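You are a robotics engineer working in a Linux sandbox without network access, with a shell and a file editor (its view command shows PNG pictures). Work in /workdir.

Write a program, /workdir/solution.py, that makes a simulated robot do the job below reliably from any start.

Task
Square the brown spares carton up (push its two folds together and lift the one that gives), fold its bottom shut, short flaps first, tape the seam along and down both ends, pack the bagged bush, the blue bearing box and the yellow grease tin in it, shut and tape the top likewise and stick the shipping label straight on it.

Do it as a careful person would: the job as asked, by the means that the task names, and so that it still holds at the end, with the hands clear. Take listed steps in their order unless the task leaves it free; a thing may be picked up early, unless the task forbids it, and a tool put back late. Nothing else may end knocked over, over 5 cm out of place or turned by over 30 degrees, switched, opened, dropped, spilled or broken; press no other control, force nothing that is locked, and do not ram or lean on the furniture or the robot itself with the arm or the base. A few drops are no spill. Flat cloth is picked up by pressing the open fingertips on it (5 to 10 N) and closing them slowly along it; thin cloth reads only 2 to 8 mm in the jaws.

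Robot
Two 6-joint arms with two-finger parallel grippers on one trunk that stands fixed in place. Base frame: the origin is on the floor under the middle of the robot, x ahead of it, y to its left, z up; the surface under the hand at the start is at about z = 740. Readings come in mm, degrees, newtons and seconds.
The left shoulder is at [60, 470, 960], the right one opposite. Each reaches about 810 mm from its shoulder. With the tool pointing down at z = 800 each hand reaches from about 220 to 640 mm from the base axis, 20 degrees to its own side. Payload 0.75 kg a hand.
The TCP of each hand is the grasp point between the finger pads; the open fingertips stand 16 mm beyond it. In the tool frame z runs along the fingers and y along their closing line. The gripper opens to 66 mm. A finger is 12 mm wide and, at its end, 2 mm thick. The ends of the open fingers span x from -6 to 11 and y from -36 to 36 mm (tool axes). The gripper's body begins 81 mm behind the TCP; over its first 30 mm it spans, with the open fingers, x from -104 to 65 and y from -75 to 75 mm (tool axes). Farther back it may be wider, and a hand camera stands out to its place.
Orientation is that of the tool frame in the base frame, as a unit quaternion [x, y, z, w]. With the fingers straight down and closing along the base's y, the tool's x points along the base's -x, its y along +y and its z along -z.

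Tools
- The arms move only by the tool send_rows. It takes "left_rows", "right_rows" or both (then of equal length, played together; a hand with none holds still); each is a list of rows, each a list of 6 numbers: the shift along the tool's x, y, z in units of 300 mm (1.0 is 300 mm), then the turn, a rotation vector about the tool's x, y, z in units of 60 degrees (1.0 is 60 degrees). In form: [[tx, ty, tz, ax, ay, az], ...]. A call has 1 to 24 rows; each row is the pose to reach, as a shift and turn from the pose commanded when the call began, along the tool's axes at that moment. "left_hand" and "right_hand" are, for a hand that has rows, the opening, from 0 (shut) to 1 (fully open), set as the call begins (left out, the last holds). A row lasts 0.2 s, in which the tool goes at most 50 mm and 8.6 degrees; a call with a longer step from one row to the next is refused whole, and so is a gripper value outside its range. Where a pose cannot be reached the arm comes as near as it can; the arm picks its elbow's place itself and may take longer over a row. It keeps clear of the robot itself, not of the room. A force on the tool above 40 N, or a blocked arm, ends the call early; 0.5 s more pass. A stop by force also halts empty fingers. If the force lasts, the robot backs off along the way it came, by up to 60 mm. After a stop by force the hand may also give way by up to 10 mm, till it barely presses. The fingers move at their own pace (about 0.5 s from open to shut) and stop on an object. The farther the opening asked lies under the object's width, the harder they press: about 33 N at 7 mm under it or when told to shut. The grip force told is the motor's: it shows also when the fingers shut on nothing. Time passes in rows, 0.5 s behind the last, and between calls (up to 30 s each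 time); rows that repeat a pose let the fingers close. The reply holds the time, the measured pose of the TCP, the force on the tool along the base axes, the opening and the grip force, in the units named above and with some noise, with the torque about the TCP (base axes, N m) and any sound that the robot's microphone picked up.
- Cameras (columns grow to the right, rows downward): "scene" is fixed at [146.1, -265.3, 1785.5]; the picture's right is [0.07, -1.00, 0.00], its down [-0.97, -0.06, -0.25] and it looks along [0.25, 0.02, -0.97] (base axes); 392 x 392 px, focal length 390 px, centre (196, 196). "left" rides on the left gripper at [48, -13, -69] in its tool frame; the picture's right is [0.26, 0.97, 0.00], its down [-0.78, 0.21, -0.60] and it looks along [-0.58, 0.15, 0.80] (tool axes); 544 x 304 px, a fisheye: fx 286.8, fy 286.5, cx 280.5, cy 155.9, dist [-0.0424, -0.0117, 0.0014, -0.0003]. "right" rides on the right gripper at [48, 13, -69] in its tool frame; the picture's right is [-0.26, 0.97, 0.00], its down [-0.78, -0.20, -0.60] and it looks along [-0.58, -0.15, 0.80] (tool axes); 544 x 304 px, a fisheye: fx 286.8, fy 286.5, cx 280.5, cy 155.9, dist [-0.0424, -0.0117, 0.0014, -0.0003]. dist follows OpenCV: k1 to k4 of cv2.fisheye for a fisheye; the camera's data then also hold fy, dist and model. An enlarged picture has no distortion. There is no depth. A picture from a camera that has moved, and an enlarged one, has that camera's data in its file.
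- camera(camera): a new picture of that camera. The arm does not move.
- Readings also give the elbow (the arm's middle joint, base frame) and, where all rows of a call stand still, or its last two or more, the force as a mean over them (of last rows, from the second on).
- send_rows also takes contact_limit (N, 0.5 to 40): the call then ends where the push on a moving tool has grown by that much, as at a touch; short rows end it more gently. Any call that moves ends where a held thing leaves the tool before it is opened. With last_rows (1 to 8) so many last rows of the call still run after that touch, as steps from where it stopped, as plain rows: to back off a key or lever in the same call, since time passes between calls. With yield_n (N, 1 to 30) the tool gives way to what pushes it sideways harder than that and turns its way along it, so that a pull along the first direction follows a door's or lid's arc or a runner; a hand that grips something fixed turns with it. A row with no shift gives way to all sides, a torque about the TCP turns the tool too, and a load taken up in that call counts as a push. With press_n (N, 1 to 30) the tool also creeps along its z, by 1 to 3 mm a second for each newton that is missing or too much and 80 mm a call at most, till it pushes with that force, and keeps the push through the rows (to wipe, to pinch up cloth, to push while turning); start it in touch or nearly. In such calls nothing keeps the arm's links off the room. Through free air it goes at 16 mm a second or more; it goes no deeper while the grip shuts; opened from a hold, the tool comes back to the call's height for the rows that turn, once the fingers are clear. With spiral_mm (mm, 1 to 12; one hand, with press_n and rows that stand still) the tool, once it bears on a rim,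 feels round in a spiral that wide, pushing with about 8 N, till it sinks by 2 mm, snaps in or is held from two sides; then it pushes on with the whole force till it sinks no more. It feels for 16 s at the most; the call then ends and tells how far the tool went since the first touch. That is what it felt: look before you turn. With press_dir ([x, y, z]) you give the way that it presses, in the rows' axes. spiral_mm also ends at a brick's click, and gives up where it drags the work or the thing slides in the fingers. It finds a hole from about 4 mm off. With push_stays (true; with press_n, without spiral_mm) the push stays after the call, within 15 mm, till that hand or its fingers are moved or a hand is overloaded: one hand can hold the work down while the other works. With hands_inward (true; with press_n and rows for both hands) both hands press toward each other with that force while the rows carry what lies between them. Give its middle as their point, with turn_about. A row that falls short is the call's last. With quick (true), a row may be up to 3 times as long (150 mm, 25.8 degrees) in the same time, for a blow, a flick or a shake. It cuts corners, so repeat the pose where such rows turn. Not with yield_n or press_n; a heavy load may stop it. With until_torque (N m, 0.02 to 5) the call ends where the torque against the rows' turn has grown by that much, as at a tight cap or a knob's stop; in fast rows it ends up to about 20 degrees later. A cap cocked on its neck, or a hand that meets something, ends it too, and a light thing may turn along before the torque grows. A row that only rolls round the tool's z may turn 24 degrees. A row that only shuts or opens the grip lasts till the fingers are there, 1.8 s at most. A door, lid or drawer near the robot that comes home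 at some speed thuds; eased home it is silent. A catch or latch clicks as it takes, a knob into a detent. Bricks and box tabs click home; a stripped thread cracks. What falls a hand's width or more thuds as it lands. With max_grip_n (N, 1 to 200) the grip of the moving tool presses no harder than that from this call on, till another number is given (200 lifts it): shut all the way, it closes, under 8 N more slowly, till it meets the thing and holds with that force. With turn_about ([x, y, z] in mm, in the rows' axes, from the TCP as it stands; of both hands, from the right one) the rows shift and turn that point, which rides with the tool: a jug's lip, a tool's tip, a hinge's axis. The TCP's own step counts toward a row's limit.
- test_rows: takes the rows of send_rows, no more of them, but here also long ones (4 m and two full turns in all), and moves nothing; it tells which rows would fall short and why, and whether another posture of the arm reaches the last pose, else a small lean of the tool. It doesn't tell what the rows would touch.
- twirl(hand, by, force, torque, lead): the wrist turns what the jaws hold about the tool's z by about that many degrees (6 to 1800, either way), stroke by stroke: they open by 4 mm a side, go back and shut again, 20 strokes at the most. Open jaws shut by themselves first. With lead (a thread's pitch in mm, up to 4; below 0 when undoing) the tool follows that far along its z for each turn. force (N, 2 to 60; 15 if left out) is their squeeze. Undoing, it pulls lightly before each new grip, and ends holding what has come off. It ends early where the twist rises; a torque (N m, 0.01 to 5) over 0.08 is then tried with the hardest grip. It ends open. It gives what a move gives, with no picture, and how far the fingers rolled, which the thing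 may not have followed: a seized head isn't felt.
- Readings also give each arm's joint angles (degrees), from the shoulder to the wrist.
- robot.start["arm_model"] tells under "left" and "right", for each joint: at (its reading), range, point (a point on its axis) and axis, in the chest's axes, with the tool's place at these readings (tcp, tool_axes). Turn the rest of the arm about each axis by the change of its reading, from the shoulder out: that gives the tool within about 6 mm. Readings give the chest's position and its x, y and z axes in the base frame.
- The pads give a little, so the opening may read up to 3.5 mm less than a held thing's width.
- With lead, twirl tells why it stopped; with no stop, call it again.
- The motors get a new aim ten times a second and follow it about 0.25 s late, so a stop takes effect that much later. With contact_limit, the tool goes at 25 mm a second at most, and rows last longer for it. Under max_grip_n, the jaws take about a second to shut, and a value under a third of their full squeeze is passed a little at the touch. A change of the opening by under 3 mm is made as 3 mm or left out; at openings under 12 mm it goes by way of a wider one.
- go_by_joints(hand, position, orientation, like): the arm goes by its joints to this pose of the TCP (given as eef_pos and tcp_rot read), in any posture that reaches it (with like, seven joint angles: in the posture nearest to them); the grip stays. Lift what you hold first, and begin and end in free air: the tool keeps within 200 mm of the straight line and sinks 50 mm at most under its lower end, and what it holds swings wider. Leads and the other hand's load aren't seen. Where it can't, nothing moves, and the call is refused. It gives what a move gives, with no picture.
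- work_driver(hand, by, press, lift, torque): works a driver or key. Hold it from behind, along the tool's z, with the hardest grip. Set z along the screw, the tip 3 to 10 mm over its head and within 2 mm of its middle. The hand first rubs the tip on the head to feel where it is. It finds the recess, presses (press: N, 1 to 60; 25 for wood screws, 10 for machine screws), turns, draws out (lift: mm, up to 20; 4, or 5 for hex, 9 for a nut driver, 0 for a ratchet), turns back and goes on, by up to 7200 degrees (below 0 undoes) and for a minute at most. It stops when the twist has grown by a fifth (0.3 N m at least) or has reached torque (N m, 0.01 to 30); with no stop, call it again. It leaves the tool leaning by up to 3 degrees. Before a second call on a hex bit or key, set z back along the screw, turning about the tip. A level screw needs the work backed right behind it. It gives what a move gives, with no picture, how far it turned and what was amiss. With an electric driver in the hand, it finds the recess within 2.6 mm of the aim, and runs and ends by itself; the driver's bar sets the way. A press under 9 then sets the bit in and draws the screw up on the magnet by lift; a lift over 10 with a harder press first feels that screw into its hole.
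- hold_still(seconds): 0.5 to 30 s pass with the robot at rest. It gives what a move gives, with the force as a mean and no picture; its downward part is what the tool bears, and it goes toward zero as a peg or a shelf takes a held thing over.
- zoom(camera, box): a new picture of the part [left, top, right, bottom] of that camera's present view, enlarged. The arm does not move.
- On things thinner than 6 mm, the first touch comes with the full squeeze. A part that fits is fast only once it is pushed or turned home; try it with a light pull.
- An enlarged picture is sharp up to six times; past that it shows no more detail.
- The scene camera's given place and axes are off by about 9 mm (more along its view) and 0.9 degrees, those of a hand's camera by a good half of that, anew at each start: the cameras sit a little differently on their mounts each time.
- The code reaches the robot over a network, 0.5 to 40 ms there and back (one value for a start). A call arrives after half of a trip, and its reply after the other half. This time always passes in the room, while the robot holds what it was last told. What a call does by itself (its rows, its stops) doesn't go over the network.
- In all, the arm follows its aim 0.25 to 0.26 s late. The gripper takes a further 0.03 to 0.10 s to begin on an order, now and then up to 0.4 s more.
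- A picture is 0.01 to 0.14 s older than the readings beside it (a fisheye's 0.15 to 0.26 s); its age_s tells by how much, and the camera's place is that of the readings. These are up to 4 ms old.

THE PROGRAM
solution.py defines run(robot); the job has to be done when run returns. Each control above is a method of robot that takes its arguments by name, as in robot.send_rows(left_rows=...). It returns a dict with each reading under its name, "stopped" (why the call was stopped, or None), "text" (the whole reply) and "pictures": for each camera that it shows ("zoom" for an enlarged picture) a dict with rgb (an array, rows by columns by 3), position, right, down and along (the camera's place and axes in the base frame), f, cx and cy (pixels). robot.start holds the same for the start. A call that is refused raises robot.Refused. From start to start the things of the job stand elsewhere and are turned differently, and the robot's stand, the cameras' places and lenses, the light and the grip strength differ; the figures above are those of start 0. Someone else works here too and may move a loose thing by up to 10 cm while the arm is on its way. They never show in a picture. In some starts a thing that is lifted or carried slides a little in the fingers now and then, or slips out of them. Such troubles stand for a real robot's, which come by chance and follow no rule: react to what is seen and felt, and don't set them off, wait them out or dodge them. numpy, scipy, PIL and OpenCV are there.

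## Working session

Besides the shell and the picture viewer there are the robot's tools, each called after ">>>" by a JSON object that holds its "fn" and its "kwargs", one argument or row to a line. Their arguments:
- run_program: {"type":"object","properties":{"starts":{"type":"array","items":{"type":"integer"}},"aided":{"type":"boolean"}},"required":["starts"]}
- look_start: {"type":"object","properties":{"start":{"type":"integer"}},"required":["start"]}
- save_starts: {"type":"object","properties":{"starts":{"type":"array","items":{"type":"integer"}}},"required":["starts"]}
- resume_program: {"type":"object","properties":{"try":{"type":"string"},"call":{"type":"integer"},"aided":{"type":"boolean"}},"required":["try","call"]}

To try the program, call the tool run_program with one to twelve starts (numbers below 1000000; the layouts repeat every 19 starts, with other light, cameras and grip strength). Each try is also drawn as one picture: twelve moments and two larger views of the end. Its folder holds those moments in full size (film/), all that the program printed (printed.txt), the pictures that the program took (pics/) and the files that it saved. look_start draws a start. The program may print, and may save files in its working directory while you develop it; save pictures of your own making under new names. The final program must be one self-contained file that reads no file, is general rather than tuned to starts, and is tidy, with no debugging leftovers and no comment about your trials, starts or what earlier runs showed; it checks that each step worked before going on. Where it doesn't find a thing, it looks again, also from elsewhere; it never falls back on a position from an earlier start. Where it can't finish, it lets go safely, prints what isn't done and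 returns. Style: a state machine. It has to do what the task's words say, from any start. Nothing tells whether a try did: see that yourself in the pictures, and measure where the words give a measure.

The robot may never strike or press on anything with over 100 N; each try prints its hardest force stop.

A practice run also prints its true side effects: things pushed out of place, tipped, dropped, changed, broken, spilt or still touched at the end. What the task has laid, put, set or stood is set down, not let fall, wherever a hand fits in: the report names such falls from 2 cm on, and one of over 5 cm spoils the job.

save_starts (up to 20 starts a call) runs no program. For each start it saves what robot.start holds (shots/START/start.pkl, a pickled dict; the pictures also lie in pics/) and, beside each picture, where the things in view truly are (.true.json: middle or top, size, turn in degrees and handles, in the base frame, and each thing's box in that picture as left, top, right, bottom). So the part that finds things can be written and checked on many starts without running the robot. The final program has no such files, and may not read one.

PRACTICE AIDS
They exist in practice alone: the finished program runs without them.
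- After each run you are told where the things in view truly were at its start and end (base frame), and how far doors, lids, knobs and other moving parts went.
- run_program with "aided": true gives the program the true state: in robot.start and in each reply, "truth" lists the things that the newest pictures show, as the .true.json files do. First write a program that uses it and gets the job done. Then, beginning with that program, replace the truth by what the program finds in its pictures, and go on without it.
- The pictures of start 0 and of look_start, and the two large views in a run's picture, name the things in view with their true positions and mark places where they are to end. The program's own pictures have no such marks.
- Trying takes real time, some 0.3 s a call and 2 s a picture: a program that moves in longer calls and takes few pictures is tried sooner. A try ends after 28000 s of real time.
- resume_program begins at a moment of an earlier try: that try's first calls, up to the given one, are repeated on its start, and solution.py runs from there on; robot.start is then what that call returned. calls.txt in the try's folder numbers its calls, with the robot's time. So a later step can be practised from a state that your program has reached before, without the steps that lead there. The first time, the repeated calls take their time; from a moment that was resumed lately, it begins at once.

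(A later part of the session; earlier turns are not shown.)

```bash
cd /workdir; cat dev/p8_tool.py
```

```text
# ---------------------------------------------------------------- the tape gun

ROLLER, ROLLER_RADIUS, NOSE, GUN_WEIGHT = V(104, -60, 0), 12.0, V(118, -42, -27), 5.0
GUN = V([0, 0, 0, 56], [90, -48, 0, 30], [-110, -27, 0, 18], [-172, -27, 0, 18])  # the gun as balls
HANDLE = (19.5, 24.5)  # what the jaws read on its handle
HANDLE_END, HANGING = V(-140, -27, 0), 262.0  # where it is taken to hang in the jaws, and how far it hangs down from there
WALL = END + ROLLER_RADIUS  # from the carton's middle to the roller on an end wall
TAIL = 57.0  # how far the tape runs down each end
# The steeper the gun points at a wall, the less it pries the jaws open. Under 59 degrees, its blade meets the last wall first.
FIRST_LEAN, LAST_LEANS = -50.0, (71, 67, 63, 59)
STRIPS = (2.0, 7.0, -3.0, 2.0, 10.0)  # how far beyond the seam the roller is led for the first strip, and for those that mend it
GUN_REACH = 572.0  # with the wrist farther out, the shoulder cannot lift the gun


def gun_blocks(gun):
    return [block(gun @ shift(x, y), *size) for x, y, size in
            ((0, 0, (108, 58)), (80, -42, (76, 62, 54)), (-120, -27, (140, 24, 30)))]


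def gun_grip(tilt, flip, depth):
    return shift(-72, -27, -depth) @ turn(y=-tilt) @ DOWN @ turn(z=flip)


GRIP = gun_grip(35, 180, 11)  # the hand's pose on the gun while it tapes


def gun_at(y, z, lean):
    """The gun on its roller in a stance's frame, ready to roll to the left."""
    return shift(0, y, z) @ turn(x=-lean) @ facing((0, 0, 0), -X, -Y) @ shift(*-ROLLER)


def gun_push(gun, grip, force=NO_PUSH):
    """What the hand exerts to bear the gun and to press its roller with this force."""
    hand = (gun @ grip)[:3, 3]
    torque = np.cross(apply(gun, ROLLER) - hand, force) + np.cross(apply(gun, V(-12, -10, 0)) - hand, GUN_WEIGHT * Z)
    return np.r_[force + GUN_WEIGHT * Z, torque / 1000]


def stroke_way(stance, top, lean, grip=GRIP):
    """The hand's way along the seam and back in outline, where the gun leans so on the last wall."""
    points = [(-WALL - 55, 45, 0), (-WALL - 30, -TAIL, FIRST_LEAN), (-WALL, -TAIL, FIRST_LEAN), (-WALL, 5, FIRST_LEAN), (-WALL, 14, -30),
              (-124, 19, 0), (-115, 15, 10), (10, 12, 18), (121, 12, 22), (WALL + 6, 8, lean), (WALL + 6, -TAIL, lean),
              (WALL, -TAIL, 22), (WALL + 24, -TAIL, 45), (WALL + 30, 50, 30), (0, 70, 15), (-WALL - 55, 45, 0)]
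    return [stance @ gun_at(y, top + z, tilt) @ grip for y, z, tilt in points]


def spare_reach(arm, way):
    """How much farther out the wrist could bear the gun than it has to on this way."""
    return GUN_REACH - max(norm((apply(T, -WRIST * Z) - SHOULDER['right'] - arm.base)[:2]) for T in way)


def gun_approach(gun, grip=GRIP):
    return [shift(z=130) @ gun @ grip, shift(z=30) @ gun @ grip @ shift(z=-30), gun @ grip]


def gun_tilting(gun):
    """The hand's way as it tilts the lying gun up, bearing on its nose; lifted flat, the gun would swivel in the jaws."""
    return [shift(z=-sink) @ gun @ shift(*NOSE) @ turn(y=pitch) @ shift(*-NOSE) @ GRIP for pitch, sink in ((17, 3), (34, 6), (50, 8))]


def gun_transit(gun, end, x, y, z, steeper):
    """The hand's way from above the tilted gun to the pose end; it swings round over x and y while the gun hangs nose down."""
    lifted = shift(z=36) @ gun_tilting(gun)[-1]
    swing = (bearing(end[:3, 1]) - bearing(lifted[:3, 1])) % 360
    turns = [turn(z=swing * t) @ shift(*-lifted[:3, 3]) @ lifted @ turn(y=-steeper) for t in np.linspace(0, 1, 5)]
    return [lifted] + [shift(x, y, z) @ T for T in turns] + [end]


def plan_gun(arm, gun, stance, top, table, blocks, spare):
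    """The lean on the last wall and the transit that suit the stroke best, and the joints above the gun; None if nothing does."""
    def daring(x, y, z, steeper):
        """The gun is best carried low, steeply hanging and well within the table's right edge."""
        return z / 4 + 4 * (25 - steeper) + max(0, table[:, 1].min() + 240 - y) / 2

    def transit(via):
        return gun_transit(gun, stroke_way(stance, top, 0)[0], *via)

    def workable(lean):
        way = stroke_way(stance, top, lean)
        return (spare_reach(arm, way) > (spare if lean == LAST_LEANS[-1] else 12)
                and rate(arm, way, blocks, 22, follow(arm, transit(via), tilted)[-1])[1] is not None)

    taking = gun_approach(gun) + gun_tilting(gun)
    starts = [(q, follow(arm, taking, q)[-1]) for q in arm.postures(taking[0]) if rate(arm, taking, blocks, 45, q)[1] is not None]
    if not starts or gap(hand_hull(gun @ GRIP, 45), [TRUNK]) < 8:
        return None
    arm.load, obstacles = carried(inv(GRIP), GUN), blocks + [carton_block(stance, top + 20)]
    vias = list(itertools.product((360, 420), (-500, -550, -600), (960, 1030), (0, 12, 25)))
    cost, via, above, tilted = min(((rate(arm, transit(via), obstacles, 22, tilted)[0] + daring(*via), via, above, tilted)
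                                    for above, tilted in starts for via in vias), key=lambda entry: entry[0])
    lean = cost < np.inf and next(filter(workable, LAST_LEANS), None)
    arm.load = NO_LOAD
    say('   gun', lean, via, round(min(cost - 240, 999)), above.round())  # DEV
    return (lean, via, above) if lean else None


def handy_gun_places(gun, table, blocks, sweep):
    """Places for the gun, clear of the blocks and the sweep, where the hand has room to take it for taping; the nearest first."""
    places = [level(x, y, GUN_LEVEL, 10) for x in range(420, 541, 20) for y in range(-740, -559, 20)]
    places = [T for T in places if gap(hand_hull(T @ GRIP, 45), [TRUNK]) > 15 and gap(carried(T, GUN), blocks) > 20
              and inside(table, carried(T, GUN)).min() > 25 and gap(sweep, gun_blocks(T)) > ELBOW_ROOM + 15]
    return sorted(places, key=lambda T: norm(T[:2, 3] - gun[:2, 3]))


def close_on_handle(rig, way):
    """From above the gun, close the right hand on its handle; no deeper than the table lets the fingertips go."""
    rig.move({'right': way[1]}, grip={'right': 45})
    rig.settle(['right'])
    rig.move({'right': shift(z=4) @ way[2]}, step=10, push={'right': -2 * Z})
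    if rig.force('right')[2] < 11:
        rig.move({'right': way[2]})
    if rig.force('right')[2] > 18:
        rig.move({'right': shift(z=3) @ rig.aim('right')})
    show(rig, 'at', ['right'])  # DEV
    rig.grip({'right': 0}, 6)
    expect(HANDLE[0] < rig.width('right') < HANDLE[1], "the jaws missed the tape gun's handle")


def grasp_gun(rig, gun, grip=GRIP):
    close_on_handle(rig, gun_approach(gun, grip))
    rig.arm['right'].load = carried(inv(grip), GUN)


def lower(rig, hand, pose, heights, **options):
    """Lower the hand toward the pose, step by step, until its load rests on something; returns the height that is left."""
    for z in heights:
        rig.move({hand: shift(z=z) @ pose}, step=6, **options)
        lag = rig.pose(hand)[2, 3] - rig.aim(hand)[2, 3]
        if lag > 6 and rig.force(hand)[2] > 6:
            break
    return z + lag


def release_gun(rig, gun, grip=GRIP):
    """From above its place, lay the gun down and let go."""
    way = gun_approach(gun, grip)
    rig.move({'right': shift(z=60) @ way[2]}, step=25, swing=5, push={'right': gun_push(gun, grip)})
    height = lower(rig, 'right', way[2], (42, 28, 14, 0))
    show(rig, 'down', ['right'])  # DEV
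    rig.move({'right': shift(z=height) @ way[2]}, push={'right': NO_PUSH})
    rig.arm['right'].load = NO_LOAD
    rig.move({'right': [rig.aim('right')] * 3 + [shift(z=height) @ T for T in way[1::-1]]}, step=20, grip={'right': 45})


def shift_gun(rig, gun, goal, blocks):
    """Lift the flat gun a little, with a hand that stands more upright, and lay it down at the goal; it turns early or late."""
    def places(late):
        spot, facing_as = (goal, gun) if late else (gun, goal)
        return [shift(z=35) @ T for T in (gun, level(*apply(spot, GUN_MIDDLE), heading(facing_as)) @ shift(*-GUN_MIDDLE), goal)]

    def make(tilt, flip, late):
        grip = gun_grip(tilt, flip, 6)
        return gun_approach(gun, grip) + [T @ grip for T in places(late)] + gun_approach(goal, grip)[::-1]

    crowded = [np.mean([max(0, 20 - gap(carried(T, GUN), [TRUNK, *blocks])) for T in dense(places(late))]) for late in (0, 1)]
    (tilt, flip, late), q = choose(rig.arm['right'], make, itertools.product((20, 10, 0), (180, 0), (0, 1)), blocks, 45,
                                   lambda tilt, flip, late: 10 * crowded[late] + 10 * (flip == 0))
    grip = gun_grip(tilt, flip, 6)
    travel(rig, 'right', q, blocks + gun_blocks(gun))
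    grasp_gun(rig, gun, grip)
    for T, step in zip(places(late), (8, 25, 25)):
        rig.move({'right': T @ grip}, step=step, swing=5, push={'right': gun_push(T, grip)})
    release_gun(rig, goal, grip)


def tip_gun(rig, gun, table, blocks):
    """Take the gun that stands on its edge by the handle and tip it over: onto its plate, unless there is no room on that side."""
    x, y, z = apply(gun, HANDLE_END)

    def make(side, tilt, flip):
        hand = turn(z=heading(gun)) @ turn(y=-tilt) @ DOWN @ turn(z=flip)
        tipped = shift(x, y, z + 28) @ turn(*45 * np.cross(Z, side * gun[:3, 2])) @ hand
        return gun_approach(shift(x, y, z + 6), hand) + gun_approach(tipped, np.eye(4))[::-1]

    def dislike(side, tilt, _):
        fallen = carried(shift(*70 * side * gun[:3, 2]) @ gun, GUN)
        return 40 * (side > 0) + 3 * max(0, abs(tilt - 5) - 25) + 5 * max(0, -min(gap(fallen, blocks), inside(table, fallen[0]) - 30))

    option, q = choose(rig.arm['right'], make, itertools.product((-1, 1), range(-45, 46, 15), (180, 0)), blocks, 55, dislike)
    way = make(*option)
    travel(rig, 'right', q, blocks + gun_blocks(gun))
    rig.move({'right': way[1:3]}, step=15, grip={'right': 60})
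    rig.grip({'right': 0}, 5)
    rig.move({'right': way[3]}, swing=4)
    swung(rig)  # DEV
    rig.move({'right': way[3:4] * 3 + way[4:]}, step=15, grip={'right': 55})


def swing_gun(rig, gun, goal, blocks):
    """Lift the gun that lies on its back by its handle's end till it hangs, and lay it down the other way; it swivels in the jaws."""
    def hand(gun, ahead, height, tilt, flip):
        return level(*apply(gun, HANDLE_END)[:2], TABLE + height, heading(gun)) @ shift(ahead) @ turn(y=-tilt) @ DOWN @ turn(z=flip)

    def make(tilt, flip, back):
        taking = gun_approach(hand(gun, 0, 21, tilt, flip), np.eye(4))
        lifting = [hand(gun, *point, flip) for point in ((40, 110, tilt), (130, 250, 20), (150, 330, 25), (150, 330, 0))]
        laying = [hand(goal, HANGING * (1 - cos(a)) + back, HANGING * sin(a) + 42 * cos(a), min(a, 30), flip + 180) for a in range(90, -1, -15)]
        turning = [hand(goal, ahead + back, 330, lean, flip + 180) for ahead, lean in ((150, 0), (HANGING, 30))]
        return taking + lifting + turning + laying + gun_approach(laying[-1], np.eye(4))[1::-1]

    options = itertools.product((25, 0, -20, -35), (180, 0), (0, 50, -50, -100))
    option, q = choose(rig.arm['right'], make, options, blocks, 45, lambda tilt, _, back: abs(back) + 40 * (tilt < -20))
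    way = make(*option)
    travel(rig, 'right', q, blocks + gun_blocks(gun))
    close_on_handle(rig, way)
    rig.move({'right': way[3:9]}, step=20, swing=5, push={'right': GUN_WEIGHT * Z})
    rig.move({'right': way[9:-2]}, step=12, push={'right': NO_PUSH})
    swung(rig)  # DEV
    rig.move({'right': [rig.aim('right')] * 3 + way[-2:]}, step=20, grip={'right': 45})


def corner_hold(stance, top, lift=0.0):
    """The left hand on the far flap's corner, out of the gun's way."""
    head = V(sin(40), cos(40), 0)
    return stance @ tips_at(V(58, 85, top + 3 + lift), -head * sin(58) - Z * cos(58), V(head[1], -head[0], 0))


class Stroke:
    """The gun's roller, led over a carton by its y, its height over the top and the gun's lean."""

    def __init__(self, rig, stance, top, grip, beside):
        self.rig, self.stance, self.top, self.grip, self.beside = rig, stance, top, grip, beside
        self.width = rig.width('right')

    def go(self, points, force=(0, 0), step=4):
        """The more the gun leans, the more it hangs back toward the robot."""
        guns = [self.stance @ shift(self.beside + abs(lean) / 25) @ gun_at(y, self.top + z, lean) for y, z, lean in points]
        push = gun_push(guns[-1], self.grip, self.stance[:3, :3] @ V(0, *force))
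        self.rig.move({'right': [gun @ self.grip for gun in guns]}, step=step, swing=5, push={'right': push})
        say('#', self.rig.robot.n, V(*points[-1]), V(*force), 'roller', self.roller(), 'w', self.rig.width('right'), 'felt %.1f' % self.felt(np.sign(points[-1][0])), 'L', apply(inv(self.stance), self.rig.pose('left')[:3, 3]).round())  # DEV

    def roller(self):
        return apply(inv(self.stance) @ self.rig.pose('right') @ inv(self.grip), ROLLER) - self.top * Z

    def felt(self, side):
        """The roller's push on an end wall, from the twist in the wrist."""
        tool = self.rig.pose('right')
        free, pressing = (gun_push(tool @ inv(self.grip), self.grip, -side * force * self.stance[:3, 1])[3:] @ tool[:3, 2]
                          for force in (0, 1))
        return (-V(*self.rig.reading['right_torque']) @ tool[:3, 2] - free) / (pressing - free)

    def allow_for_swivel(self):
        """Where the jaws were pried, the gun may have swivelled in them: see how far, and lead it aside by as much."""
        self.rig.stay(['right'], 1)
        seen = gun_in_hand(self.rig.see('right'), self.rig.pose('right'), self.grip)
        say('   swivel', seen is not None and (apply(self.grip @ inv(seen), ROLLER) - ROLLER, local(self.grip, seen)))  # DEV
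        if seen is not None:
            self.beside += np.clip(0.85 * apply(self.grip @ inv(seen), ROLLER)[2], -22, 0)

    def on_wall(self, side, y, heights, lean):
        """Roll along an end wall, hard enough for the tape to stick but not to pry the jaws open; returns the wall's y."""
        push, wall, farthest = 6.0, None, side * y - 25
        for z in heights:
            for _ in range(6):
                self.go([(y, z, lean)] * 2, (-side * push, 0))
                felt, (_, reached, height) = self.felt(side), self.roller()
                if wall and side * (wall - reached) > 10 and height > -4:
                    return wall  # it has rolled over the edge
                expect(abs(height - z) < 14, "the gun is caught on the carton's edge")
                if felt < 2 and side * y > farthest:
                    y -= side * 5
                    continue
                expect(wall or felt >= 2, "the roller does not meet the carton's end")
                wall = wall or reached + side * felt
                if felt > 4.9 or push > 11 or push > 7 and self.rig.width('right') > self.width + 0.5:
                    break
                push += min(1.2 * (5.4 - felt), 2.5)
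        expect(wall, "the roller does not meet the carton's end")
        return wall

    def over_edge(self, y, lean):
        """Bring the roller down beside the last wall, farther out for as long as the edge holds the gun up; returns the wall's y."""
        for y in y + V(0, 7, 14):
            self.go([(y + 2, 12, 45), (y + 8, 8, lean), (y + 8, -17, lean)])
            if self.roller()[2] < -10 and self.felt(1) > -1.7:
                return y
        raise Trouble("the gun is caught on the carton's edge")

    def on_top(self, *points):
        """Roll along the top to each y and lean, always at the height at which the roller bears; hop over what holds it up."""
        for y, lean in points:
            for _ in range(3):
                self.go([(y, np.clip(self.roller()[2], 2, 22), lean)], (0, -9), 8)
                _, held, height = self.roller()
                if y - held < 18:
                    break
                self.go([(held, height + 12, lean), (held + 12, height + 12, lean)])
                self.go([(held + 12, height + 2, lean)] * 2, (1, -9))
            else:
                raise Trouble('the roller is stuck on the seam')

    def run(self, lean):
        """Tape up the right end, along the seam and down the left end, and cut; the left hand holds the carton."""
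        rig, stance, top = self.rig, self.stance, self.top
        rig.stay(['left'], push={'left': -16 * Z})
        expect(abs(rig.pose('left')[2, 3] - rig.aim('left')[2, 3]) < 12, 'the long flaps do not lie flat')
        self.go([(-WALL - 30, -TAIL, FIRST_LEAN)], step=15)
        self.go([(-WALL - 6, -TAIL, FIRST_LEAN)], step=6)
        off = np.clip(self.on_wall(-1, -WALL, (-TAIL, -40, -23, -7), FIRST_LEAN) + WALL, -8, 8)
        lateral(self, 'first')  # DEV
        pried = rig.width('right') > self.width + 0.3
        self.go([(off - WALL, 5, FIRST_LEAN), (off - WALL, 14, -30), (off - 124, 19, 0), (off - 104, 19, 10)])
        if pried:
            self.allow_for_swivel()
            self.go([(off - 104, 19, 10)] * 2)
        self.go([(off - 104, 14, 10)] * 3, (1, -9))
        self.on_top((-75, 14), (-30, 17), (10, 18))
        rig.move({'left': shift(*stance[:3, :3] @ V(0, 5, 25)) @ rig.aim('left')}, step=10, push={'left': NO_PUSH})
        rig.move({'left': [corner_hold(stance, top, 30), corner_hold(stance, top, 8)]}, step=20, swing=3, grip={'left': 20})
        rig.move({'left': corner_hold(stance, top)}, step=5)
        rig.stay(['left'], push={'left': -16 * Z})
        self.on_top((50, 20), (90, 22), (off + 129, 22))
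        lateral(self, 'top')  # DEV
        self.go([(off + 129, 14, 26)])
        wall = self.on_wall(1, self.over_edge(off + WALL, lean), (-17, -31, -45, -TAIL), lean)
        lateral(self, 'last')  # DEV
        self.go([(wall + 2, -TAIL, 37), (wall + 6, 5 - TAIL, 22)], (-3, 0))
        self.go([(wall + 24, 5 - TAIL, 45)], step=5)
        self.go([(wall + 30, -20, 45), (wall + 30, 50, 30)], step=8)
        self.go([(0, 70, 15), (-WALL - 55, 45, 0)], step=25)


# ---------------------------------------------------------------- the things to pack

PACKING_LEAN = 28


def item_block(name, pose, slack=0):
    width, height = V(*ITEMS[name]) - V(2 * slack, slack)
    return block(pose @ shift(z=height / 2), *[width] * (1 + (name == BOX)), height)


def item_grip(name, turned, lean):
    height = ITEMS[name][1]
    tips = height / 3
    return turn(z=turned) @ shift(z=(height + tips) / 2) @ turn(y=-lean) @ DOWN @ shift(-3, 0, (height - tips) / 2 - 16)


def in_carton(pose):
    return pose[2, 3] > TABLE + 1


def item_way(hand, name, pose, grip, looking):
    """The hand's way down to a thing at this pose; it begins clear of the carton, or where the camera sees the thing."""
    T = pose @ grip
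    if in_carton(pose):
        return [shift(z=2 * OPEN_END - 30) @ T, shift(z=30) @ T, T]
    return [aimed(hand, T, pose[:3, 3], 215) if looking else shift(z=90) @ T, shift(z=35) @ T, T]


def plan_carry(arm, name, source, target, blocks):
    """The cost of the least awkward grips on a thing at its old and its new place; these, each with the joints above it, or None."""
    def judged(pose, grip, looking):
        """Near its trunk, the robot holds a hand back by the joints' readings."""
        way, opening = item_way(arm.hand, name, pose, grip, looking), 66 if looking else ITEMS[name][0] + 8
        cost, q = rate(arm, way, blocks, opening)
        if q is None or min(gap(hand_hull(forward(arm.hand, p), opening), [TRUNK]) for p in follow(arm, way, q)) < 8:
            return np.inf, None, grip
        return cost + 100 * sum(norm(local(T, way[2])) < 25 for T in arm.failed), q, grip

    def rated(pose, lean, step, looking):
        return min((judged(pose, item_grip(name, turned, lean), looking) for turned in range(0, 360, step)), key=lambda entry: entry[0])

    best = np.inf, None
    for lean in (PACKING_LEAN,) if in_carton(target) else (0, 15, 30, 45):
        pick = rated(source, lean, 90 if name == BOX else 30, True)
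        put = pick[1] is not None and rated(target, lean, 360 if in_carton(target) else 90 if name == BOX else 30, False)
        if put and pick[0] + put[0] < best[0]:
            best = pick[0] + put[0], (pick[:0:-1], put[:0:-1])
    say('CARRY', arm.hand, name, round(min(best[0], 999)), *[w[1].round() for w in best[1] or []])  # DEV
    return best


def grasp_item(rig, hand, name, way):
    rig.arm[hand].failed.append(way[2])
    rig.move({hand: way[1]}, step=25)
    rig.settle([hand])
    rig.move({hand: way[2]}, step=10)
    show(rig, 'at', [hand])  # DEV
    expect(rig.pose(hand)[2, 3] - way[2][2, 3] < 9, f'the fingers came down on the {name}')
    rig.grip({hand: 0}, 5)
    expect(any(-8 < rig.width(hand) - size < 6 for size in ITEMS[name]), f'the jaws missed the {name}')
    rig.arm[hand].load = V([0, 0, 10, 36])
    rig.move({hand: way[1::-1]}, step=20)
    rig.arm[hand].failed.pop()


def release_item(rig, hand, name, way):
    rig.move({hand: shift(z=15) @ way[1]}, step=20)
    rig.settle([hand], 3, 1)
    height = lower(rig, hand, way[2], (24, 10, -3))
    show(rig, 'down', [hand])  # DEV
    expect(rig.width(hand) > 12, f'the {name} has slipped out of the jaws')
    rig.arm[hand].load = NO_LOAD
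    rig.move({hand: [shift(z=max(height, -3)) @ way[2]] * 4}, grip={hand: rig.width(hand) + 10})
    rig.move({hand: [shift(z=15) @ way[1], way[0]]}, step=20)


# ---------------------------------------------------------------- the label

PINCH = -45.0  # where the jaws take the label's free end


def feeder_blocks(label):
    """The feeder, and the label as low as its free end may be brushed down."""
    return [block(label @ shift(26, 0, -FEEDER_HEIGHT / 2), 118, 120, FEEDER_HEIGHT), block(label @ shift(z=-8), *LABEL, 4)]


def label_spot(stance, across):
    """The label's pose on the shut carton, beside the seam."""
    return stance @ shift(across, 0, LOW) @ turn(z=-90)


def label_pinch(label, x, z, flip, aside, pitch):
    """The fingertips at x and z from the label's pinched spot, one over the other; they bend the label, but do not twist it."""
    return label @ shift(PINCH + x, 0, z) @ turn(y=pitch) @ turn(z=aside) @ tips_at(V(0, 0, 0), X, flip * Z)


def peeling_way(label, *hold):
    return [label_pinch(label, x, z, *hold) for x, z in ((-32, 70), (-32, 0), (0, 0), (-15, 25), (-65, 80), (-65, 170))]


def laying_way(label, *hold):
    return [label_pinch(label, x, z, *hold, pitch) for x, z, pitch in
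            ((25, 110, 25), (25, 60, 25), (15, 35, 25), (8, 12, 27), (8, 17, 27), (-25, 17, 27), (-85, 80, 27))]


def plan_label(arm, label, stance, blocks):
    """The cost, the hold, the place across the seam and the first joints of the least awkward way to bring the label to the carton."""
    def make(flip, aside, pitch, across):
        return peeling_way(label, flip, aside, pitch) + laying_way(label_spot(stance, across), flip, aside)[:2]

    options = itertools.product((1, -1), (0, -12, -24, -36), (25, 37, 49), (41, -41))
    return best_of(arm, make, options, blocks + [carton_block(stance, LOW)], 28, lambda flip, aside, pitch, across: (pitch - 25) ** 2 / 8 - aside)


def hanging_label(spot):
    """The label's pose in the jaws, at the start of its laying."""
    return spot @ shift(PINCH + 25, 0, 110) @ turn(y=39) @ shift(-PINCH)


def peel_label(rig, way):
    rig.move({'left': way[1]}, step=20, grip={'left': 28})
    rig.settle(['left'])
    rig.move({'left': way[2]}, step=8)
    with suppress(Trouble):  # a label that shifts between the shutting jaws counts as a lost load
        rig.grip({'left': 0}, 5)
    rig.move({'left': way[3]}, step=6, grip={'left': 0})
    rig.move({'left': way[4]}, step=10)
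    rig.move({'left': way[5]}, step=25)


def dab_at(label, x, z, lean, flip):
    """The right fingertips over a line across the label."""
    return label @ tips_at(V(x, 0, z + 5 * sin(lean)), V(-sin(lean), 0, -cos(lean)), flip * Y)


def dab(rig, label, x, *hold):
    """Press the label down with the right fingertips, and keep them there."""
    if rig.arm['right'].push.any():
        rig.move({'right': shift(z=15) @ rig.aim('right')}, step=8, push={'right': NO_PUSH})
    rig.move({'right': dab_at(label, x, 16, *hold)}, step=20)
    rig.move({'right': dab_at(label, x, 0, *hold)}, step=6)
    rig.stay(['right'], push={'right': -8 * Z})
```

```bash
cd /workdir; sed -n 276,315p dev/p9_job.py; cat dev/p4_plan.py; grep -n "BERTHS\|ITEMS\b" dev/p[1-7]*.py | head -20
```

```text
        loose = [(50, gun_blocks(self.gun))] + [(12, [item_block(*item)]) for item in self.items.items()]
        goal, self.slide = plan_squaring(self.rig, self.place, self.table, self.blocks('gun', *ITEMS), loose)
        sweep = np.vstack([squaring_sweep(goal, self.slide), drag_sweep(self.place, goal), work_room(self.work)])
        if gap(squaring_sweep(goal, self.slide), gun_blocks(self.gun)) < ELBOW_ROOM or not self.plan_taping(self.gun, self.work):
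            self.locate_gun()
            return self.set_gun_handy(self.work, sweep, self.make_room)
        for name, pose in self.items.items():
            in_the_way = gap(sweep, [item_block(name, pose)]) < ELBOW_ROOM
            if in_the_way or self.walled_in(name):
                self.locate_item(name)
                if self.set_aside(name, sweep, True) or self.set_aside(name, sweep, False):
                    return self.make_room
                expect(not in_the_way, f'the {name} cannot be moved')
        if np.array_equal(goal, self.place):
            return self.square
        before, goal = self.place, drag_flat(self.rig, self.place, goal, self.blocks())
        self.locate_flat()
        expect(norm(self.place - goal) < max(norm(before - goal) - 2, 8), 'the flat carton does not follow the hand')
        return self.make_room

    # ------------------------------------------------------------ states: the carton

    def square(self):
        slide, self.slide = self.slide, None
        if slide is None:
            self.locate_tube((FLAT, 45, 85))
            if self.angle < 15:
                self.angle = FLAT
                return self.make_room
            slide = next((s for s in (0, 45, 90, 135) if gap(squaring_sweep(self.place, s), self.blocks()) > 6), 0)
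        if self.angle < 72:
            self.place, self.angle = square_carton(self.rig, self.place, self.angle, slide, self.blocks()), 85
            self.locate_tube((85, 50))
        expect(72 < self.angle < 108, 'the carton springs back from square')
        self.stance = level(*lying(*self.place, self.angle)[:2, 3], TABLE, self.place[2])
        self.finish('square the carton')
        return self.stand_up

    def stand_up(self):
        """Stand the carton on its top flaps."""


# ---------------------------------------------------------------- keeping clear of things

HULL = V(*[(x, y, -96, 14) for x in (7, -7) for y in (63, -63)], [0, 28, -97, 23], [0, -28, -97, 23], [0, 0, -135, 32], [0, 0, -168, 33], [0, 0, -200, 38],
         [-70, 0, -135, 24], [-40, 0, -135, 20], [48, 0, -75, 20],
         *[(-92, y, z, 13) for y in (10, -10) for z in (-117, -153)])  # the hand as balls: x, y, z, radius
PARK = {'left': shift(280, 470, 1050) @ DOWN, 'right': shift(170, -720, 1050) @ DOWN}


def block(pose, *size):
    """An obstacle about this pose: a box by its three sizes, or a drum by its width and height."""
    return inv(pose), V(*size) / 2


TABLE_TOP, TRUNK = block(shift(400, 0, TABLE - 500), 3000, 3000, 1000), block(shift(-72, 0, 800), 500, 1210, 64)


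def gap(balls, blocks):
    """Least distance between the balls (x, y, z and maybe a radius) and the blocks."""
    least = np.inf
    for frame, half in blocks:
        p = np.abs(apply(frame, balls[:, :3]))
        p = (p if len(half) == 3 else np.c_[norm(p[:, :2], axis=1), p[:, 2]]) - half
        least = min(least, (norm(np.maximum(p, 0), axis=1) + np.minimum(p.max(1), 0) - balls[:, 3:].sum(1)).min())
    return least


def apart(some, others):
    return (norm(some[:, None, :3] - others[:, :3], axis=2) - some[:, None, 3] - others[:, 3]).min()


def carried(pose, balls):
    return np.c_[apply(pose, balls[:, :3]), balls[:, 3:]]


def skin(quads, step=30):
    """Points all over the quads, as balls of no size."""
    rows = [np.linspace(a + (d - a) * t, b + (c - b) * t, int(norm(b - a) / step) + 2)
            for a, b, c, d in quads for t in np.linspace(0, 1, int(norm(d - a) / step) + 2)]
    return np.pad(np.vstack(rows), ((0, 0), (0, 1)))


def hand_hull(tool, opening=66):
    """Balls that fill the hand; the last four are its fingertips."""
    fingers = [(2, side * (opening / 2 + radius * 0.6), z, radius)
               for z, radius in ((-58, 19), (-32, 14), (-10, 9), (8, 6)) for side in (1, -1)]
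    return carried(tool, np.vstack([HULL, fingers]))


def hull(arm, q, opening):
    """Balls that fill the load, the forearm and the hand at these joint readings."""
    _, elbow, fore, _, tool = links(arm.hand, q + arm.offset)
    forearm = np.c_[np.linspace(elbow[:3, 3], fore[:3, 3], 6), np.full(6, 38)]
    return np.vstack([carried(tool, arm.load), forearm, hand_hull(tool, opening)]) + np.r_[arm.base, 0]


def dense(way, step=35, swing=10):
    out = [way[0]]
    for A, B in zip(way, way[1:]):
        leg = local(A, B)
        count = int(max(norm(leg[:3]) / step, norm(leg[3:]) / swing)) + 1
        out += [A @ small(leg * j / count) for j in range(1, count + 1)]
    return out


def follow(arm, way, start):
    """The joints all along the way; None where the arm falls short."""
    path = [start]
    for T in dense(way):
        path.append(arm.solve(T, path[-1], 4))
        if path[-1] is None:
            return None
    return np.array(path[1:])


def rate(arm, way, blocks, opening=66, start=None):
    """How awkward the way is in the arm's best posture for it, and the joints at its start."""
    best = np.inf, None
    for path in (follow(arm, way, q) for q in (arm.postures(way[0]) if start is None else [start])):
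        if path is not None:
            balls = np.array([hull(arm, q, opening) for q in path])
            room = min(gap(balls.reshape(-1, 4), [TRUNK, *blocks]), gap(balls[:, len(arm.load):-4].reshape(-1, 4), [TABLE_TOP]))
            jolt = np.abs(np.diff(path, axis=0)).max(initial=0)
            cost = (2 * jolt + 2 * max(0, 25 - np.abs(path[:, 4]).min()) + max(0, 20 - min(map(margin, path)))
                    + 2 * max(0, 32 - path[:, 2].min()) + 0.05 * np.abs(path[:, 3:]).mean(0).sum() + 4 * max(0, 20 - room))
            if room > 0 and jolt < 60 and cost < best[0]:
                best = cost, path[0]
    return best


def best_of(arm, make, options, blocks, opening=66, dislike=lambda *option: 0):
    """Of the ways make(*option), the least awkward: its cost, its option and the joints at its start."""
    rated = [(rate(arm, make(*option), blocks, opening), option) for option in options]
    return min(((cost + dislike(*option), option, q) for (cost, q), option in rated), key=lambda entry: entry[0])


def choose(arm, make, *terms):
    cost, option, q = best_of(arm, make, *terms)
    expect(q is not None, f'the {arm.hand} arm finds no clear way to do it')
    say('CHOSE', arm.hand, make.__qualname__.replace('.<locals>', ''), V(*option), round(cost), q.round())  # DEV
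    return option, q


def choose_both(rig, make, options, blocks):
    """The options of the least awkward ways make(hand, option) on which the shut hands keep apart; the joints at their starts."""
    rated = [[(*rate(rig.arm[hand], make(hand, option), blocks, 0), option) for option in options[hand]] for hand in HANDS]
    best = np.inf, None
    for left, right in itertools.product(*rated):
        ways = make('left', left[2]), make('right', right[2])
        room = min(apart(hand_hull(A, 0), hand_hull(B, 0)) for A, B in itertools.zip_longest(*ways, fillvalue=ways[1][-1]))
        cost = left[0] + right[0] + 3 * max(0, 20 - room)
        if room > 3 and cost < best[0]:
            best = cost, (left, right)
    expect(best[1], 'the arms find no clear way to do it')
    say('CHOSE both', round(best[0]), *[(round(e[0]), e[2], e[1].round()) for e in best[1]])  # DEV
    return ({hand: entry[i] for hand, entry in zip(HANDS, best[1])} for i in (2, 1))


def parked(arm):
    return arm.solve(PARK[arm.hand], V(0, 0, 90, 0, 90, 0))


def travel(rig, hand, q, blocks):
    """Go through free air to the joint readings q, by way of higher places where needed."""
    arm, other = rig.arm[hand], rig.arm[HANDS[hand == 'left']]
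    other = hull(other, other.read, rig.width(other.hand))

    def room(a, b):
        balls = np.vstack([hull(arm, a + (b - a) * t, rig.width(hand))
                           for t in np.linspace(0, 1, int(np.abs(b - a).max() / 8) + 3)[1:-1]])
        return min(gap(balls, [TABLE_TOP, TRUNK, *blocks]), apart(balls, other))

    def raised(p, by):
        return V(p[0], max(p[1] - by, -60), *p[2:])

    here, park = arm.goal, parked(arm)
    if np.abs(q - here).max() < 1:
        return
    routes = [[q]] + [[raised(p, by), q] for by in (15, 30) for p in (here, q)]
    routes += [[raised(here, by), raised(q, by), q] for by in (15, 30, 45)] + [[park, q], [raised(here, 30), park, raised(q, 30), q]]
    best = None
    for route in routes:
        least = min(room(a, b) for a, b in zip([here] + route, route))
        if best is None or least > best[0] + 3:
            best = least, route
        if least > 20:
            break
    if best[0] < 15: say('TRAVEL', hand, 'room', round(best[0]), len(best[1]))  # DEV
    expect(best[0] > 0, f'the {hand} arm finds no clear way there')
    for p in best[1]:
        rig.jump(hand, p)


def withdraw(rig, hand, by=70):
    """Take the hand off whatever it touches."""
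    here = rig.aim(hand)
    for T in (shift(z=by) @ here @ shift(z=-20), shift(z=by / 2) @ here @ shift(z=-by / 2), here @ shift(z=-by)):
        with suppress(Trouble):
            return rig.move({hand: T}, step=15, push={hand: NO_PUSH})


def aimed(hand, T, target, distance, sight=SIGHT):
    """The pose T, shifted so that the hand's camera has the target in clear view at this distance."""
    return shift(*target - apply(T, LENS[hand][:3, 3] + sight[hand] * distance)) @ T


def look_from(rig, hand, target, directions, distance, blocks, sight=SIGHT):
    """A picture of the target from the hand's camera, along one of the directions."""
    def make(roll, *direction):
        tool = facing((0, 0, 0), direction, V(cos(roll), sin(roll), 0)) @ inv(facing((0, 0, 0), sight[hand], Y))
        return [aimed(hand, tool, target, distance, sight)]

    _, q = choose(rig.arm[hand], make, [(roll, *d) for roll in range(0, 360, 30) for d in directions], blocks)
    travel(rig, hand, q, blocks)
    rig.grip({hand: 66}, 2)
    return rig.see(hand)
dev/p6_find.py:9:ITEMS = {BUSH: (42, 40), BOX: (52, 22), TIN: (50, 30)}  # width, height
dev/p6_find.py:12:BERTHS = {BUSH: level(30, 0, FLOOR, 315), BOX: level(-28, 37, FLOOR, 127.5), TIN: level(-28, -36, FLOOR, 232.5)}
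dev/p6_find.py:73:    radius, slant = ITEMS[name][0] / 2, min(ITEMS[name][1] / 2 * norm(sight[:2]) / abs(sight[2]), 30)
dev/p6_find.py:86:    width, height = ITEMS[name]
dev/p6_find.py:109:    points = grid(stance @ shift(z=FLOOR + 0.75 * ITEMS[name][1]), WIDTH, LENGTH, 3)
dev/p6_find.py:114:    return level(*spot[:2], TABLE + FLOOR, heading(stance @ BERTHS[name])) if score.max() > 0.2 else None
```

```bash
cd /workdir; cat tmp/t14.py; echo ------; cat tmp/t15.py; echo -----; grep -n "def leaflet_blocks" -B25 -A14 dev/p6_find.py; grep -n "def open_carton" -A12 dev/p*.py
```

```text
exec(open('/workdir/dev/lib.py').read())
S=level(370,-185,TABLE,30)
walls=open_carton(S,LOW+FLAP-CARD)
def clear(name,x,y,h):
    pose=S@level(x,y,FLOOR,h); way=item_way('right',name,pose,item_grip(name,0,PACKING_LEAN),False)
    return min(gap(hand_hull(T,ITEMS[name][0]+8),walls) for T in dense(way))
for name in ITEMS:
    print(name)
    for x,y in ((30,0),(36,0),(-28,31),(-28,25),(-28,38),(-28,42),(-28,-36),(-28,-40),(-34,40),(-22,40)):
        c={h:clear(name,x,y,h) for h in np.arange(0,360,7.5)}
        print('  ',x,y,[(h,round(c[h],1)) for h in sorted(c,key=c.get)[::-1][:4]])
------
exec(open('/workdir/dev/lib.py').read())
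import glob
job=unpack(pickle.load(open('/workdir/runs/103_start50/ck_454_place_gun.pkl','rb'))[1])
gun,goal=job.gun,job.gun_goal; arm=job.rig.arm['right']; blocks=job.blocks('gun')+job.carton()
print(gun[:3,3],heading(gun),goal[:3,3],job.work[:2,3],heading(job.work))
for tilt in (35,20,10,0,-15):
  for flip in (180,0):
    grip=gun_grip(tilt,flip,6)
    print(tilt,flip,'pick',rate(arm,gun_approach(gun,grip),blocks,45),'put',rate(arm,gun_approach(goal,grip),blocks,45),[round(gap(hand_hull(gun@grip,45),[b])) for b in job.leaflet])
-----
31-
32-def find_table(views):
33-    """The table's outline, from the mat that these pictures show."""
34-    points = grid(shift(z=TABLE) @ ROOM[0], *ROOM[1:], 8)
35-    mat = opened(np.any([view.at(points, 'mat') > 0.5 for view in views], axis=0))
36-    mat &= patches(grown(mat, 7))[0]
37-    return cv2.convexHull(points[mat][:, :2].astype(np.float32))[:, 0].astype(float)
38-
39-
40-def inside(outline, points):
41-    """How far each point lies inside a convex outline."""
42-    along = np.roll(outline, -1, 0) - outline
43-    inward = np.c_[-along[:, 1], along[:, 0]] / norm(along, axis=1, keepdims=True)
44-    return (np.asarray(points)[..., :2] @ inward.T - (outline * inward).sum(1)).min(-1)
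45-
46-
47-def find_leaflet(view, label):
48-    """The foot of the white leaflet behind the carton, as points from right to left."""
49-    points = grid(level(700, -300), 440, 800, 5)
50-    white = opened(view.at(points, 'white', 'pale') > 0.5, 5) & (norm(view.project(points) - view.project(label[:3, 3]), axis=2) > 36)
51-    large = np.any([part for part in patches(white) if part.sum() > 500] + [white & False], axis=0)
52-    strips = [points[large & (np.abs(points[..., 1] - y) < 30)] for y in range(-660, 60, 60)]
53-    return [V(strip[:, 0].min(), y) for strip, y in zip(strips, range(-660, 60, 60)) if len(strip)]
54-
55-
56:def leaflet_blocks(foot):
57-    """The leaflet that leans back from this foot line, as an obstacle."""
58-    if len(foot) < 2:
59-        return []
60-    foot = np.array(foot)
61-    front = foot[foot[:, 0] < foot[:, 0].min() + 45]
62-    yaw = np.clip(-bearing([1, np.polyfit(front[:, 1], front[:, 0], 1)[0]]), -15, 15) if len(front) > 3 else 0
63-    frame = level(front[:, 0].mean(), front[:, 1].mean(), TABLE, yaw)
64-    return [block(frame @ turn(y=20) @ shift(40, 0, 140), 100, max(np.ptp(front[:, 1]) + 100, 520), 300)]
65-
66-
67-def spot_item(view, name, points, allowed):
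68-    """The place in a grid (3 mm apart) that looks most like the thing; None if none does."""
69-    def share(inner, outer, *colours):
70-        return share_in(view.at(points, *colours), inner, outer, 3)
dev/p7_act.py:242:def open_carton(stance, height):
dev/p7_act.py-243-    """The walls with their upright flaps, as obstacles."""
dev/p7_act.py-244-    middle = stance @ shift(z=height / 2)
dev/p7_act.py-245-    return [block(middle @ shift(*side * V(x, y)), *size, height) for side in (1, -1)
dev/p7_act.py-246-            for x, y, size in (((WIDTH + CARD) / 2, 0, (CARD, LENGTH)), (0, (LENGTH + CARD) / 2, (WIDTH, CARD)))]
dev/p7_act.py-247-
dev/p7_act.py-248-
dev/p7_act.py-249-def work_room(stance):
dev/p7_act.py-250-    """Balls that fill the room which the work at the standing carton takes on the table."""
dev/p7_act.py-251-    return np.pad(grid(stance @ shift(z=20), 2 * BACK + 30, 2 * END + 110, 20).reshape(-1, 3), ((0, 0), (0, 1)))
dev/p7_act.py-252-
dev/p7_act.py-253-
dev/p7_act.py-254-def plan_stance(rig, table, blocks):
```

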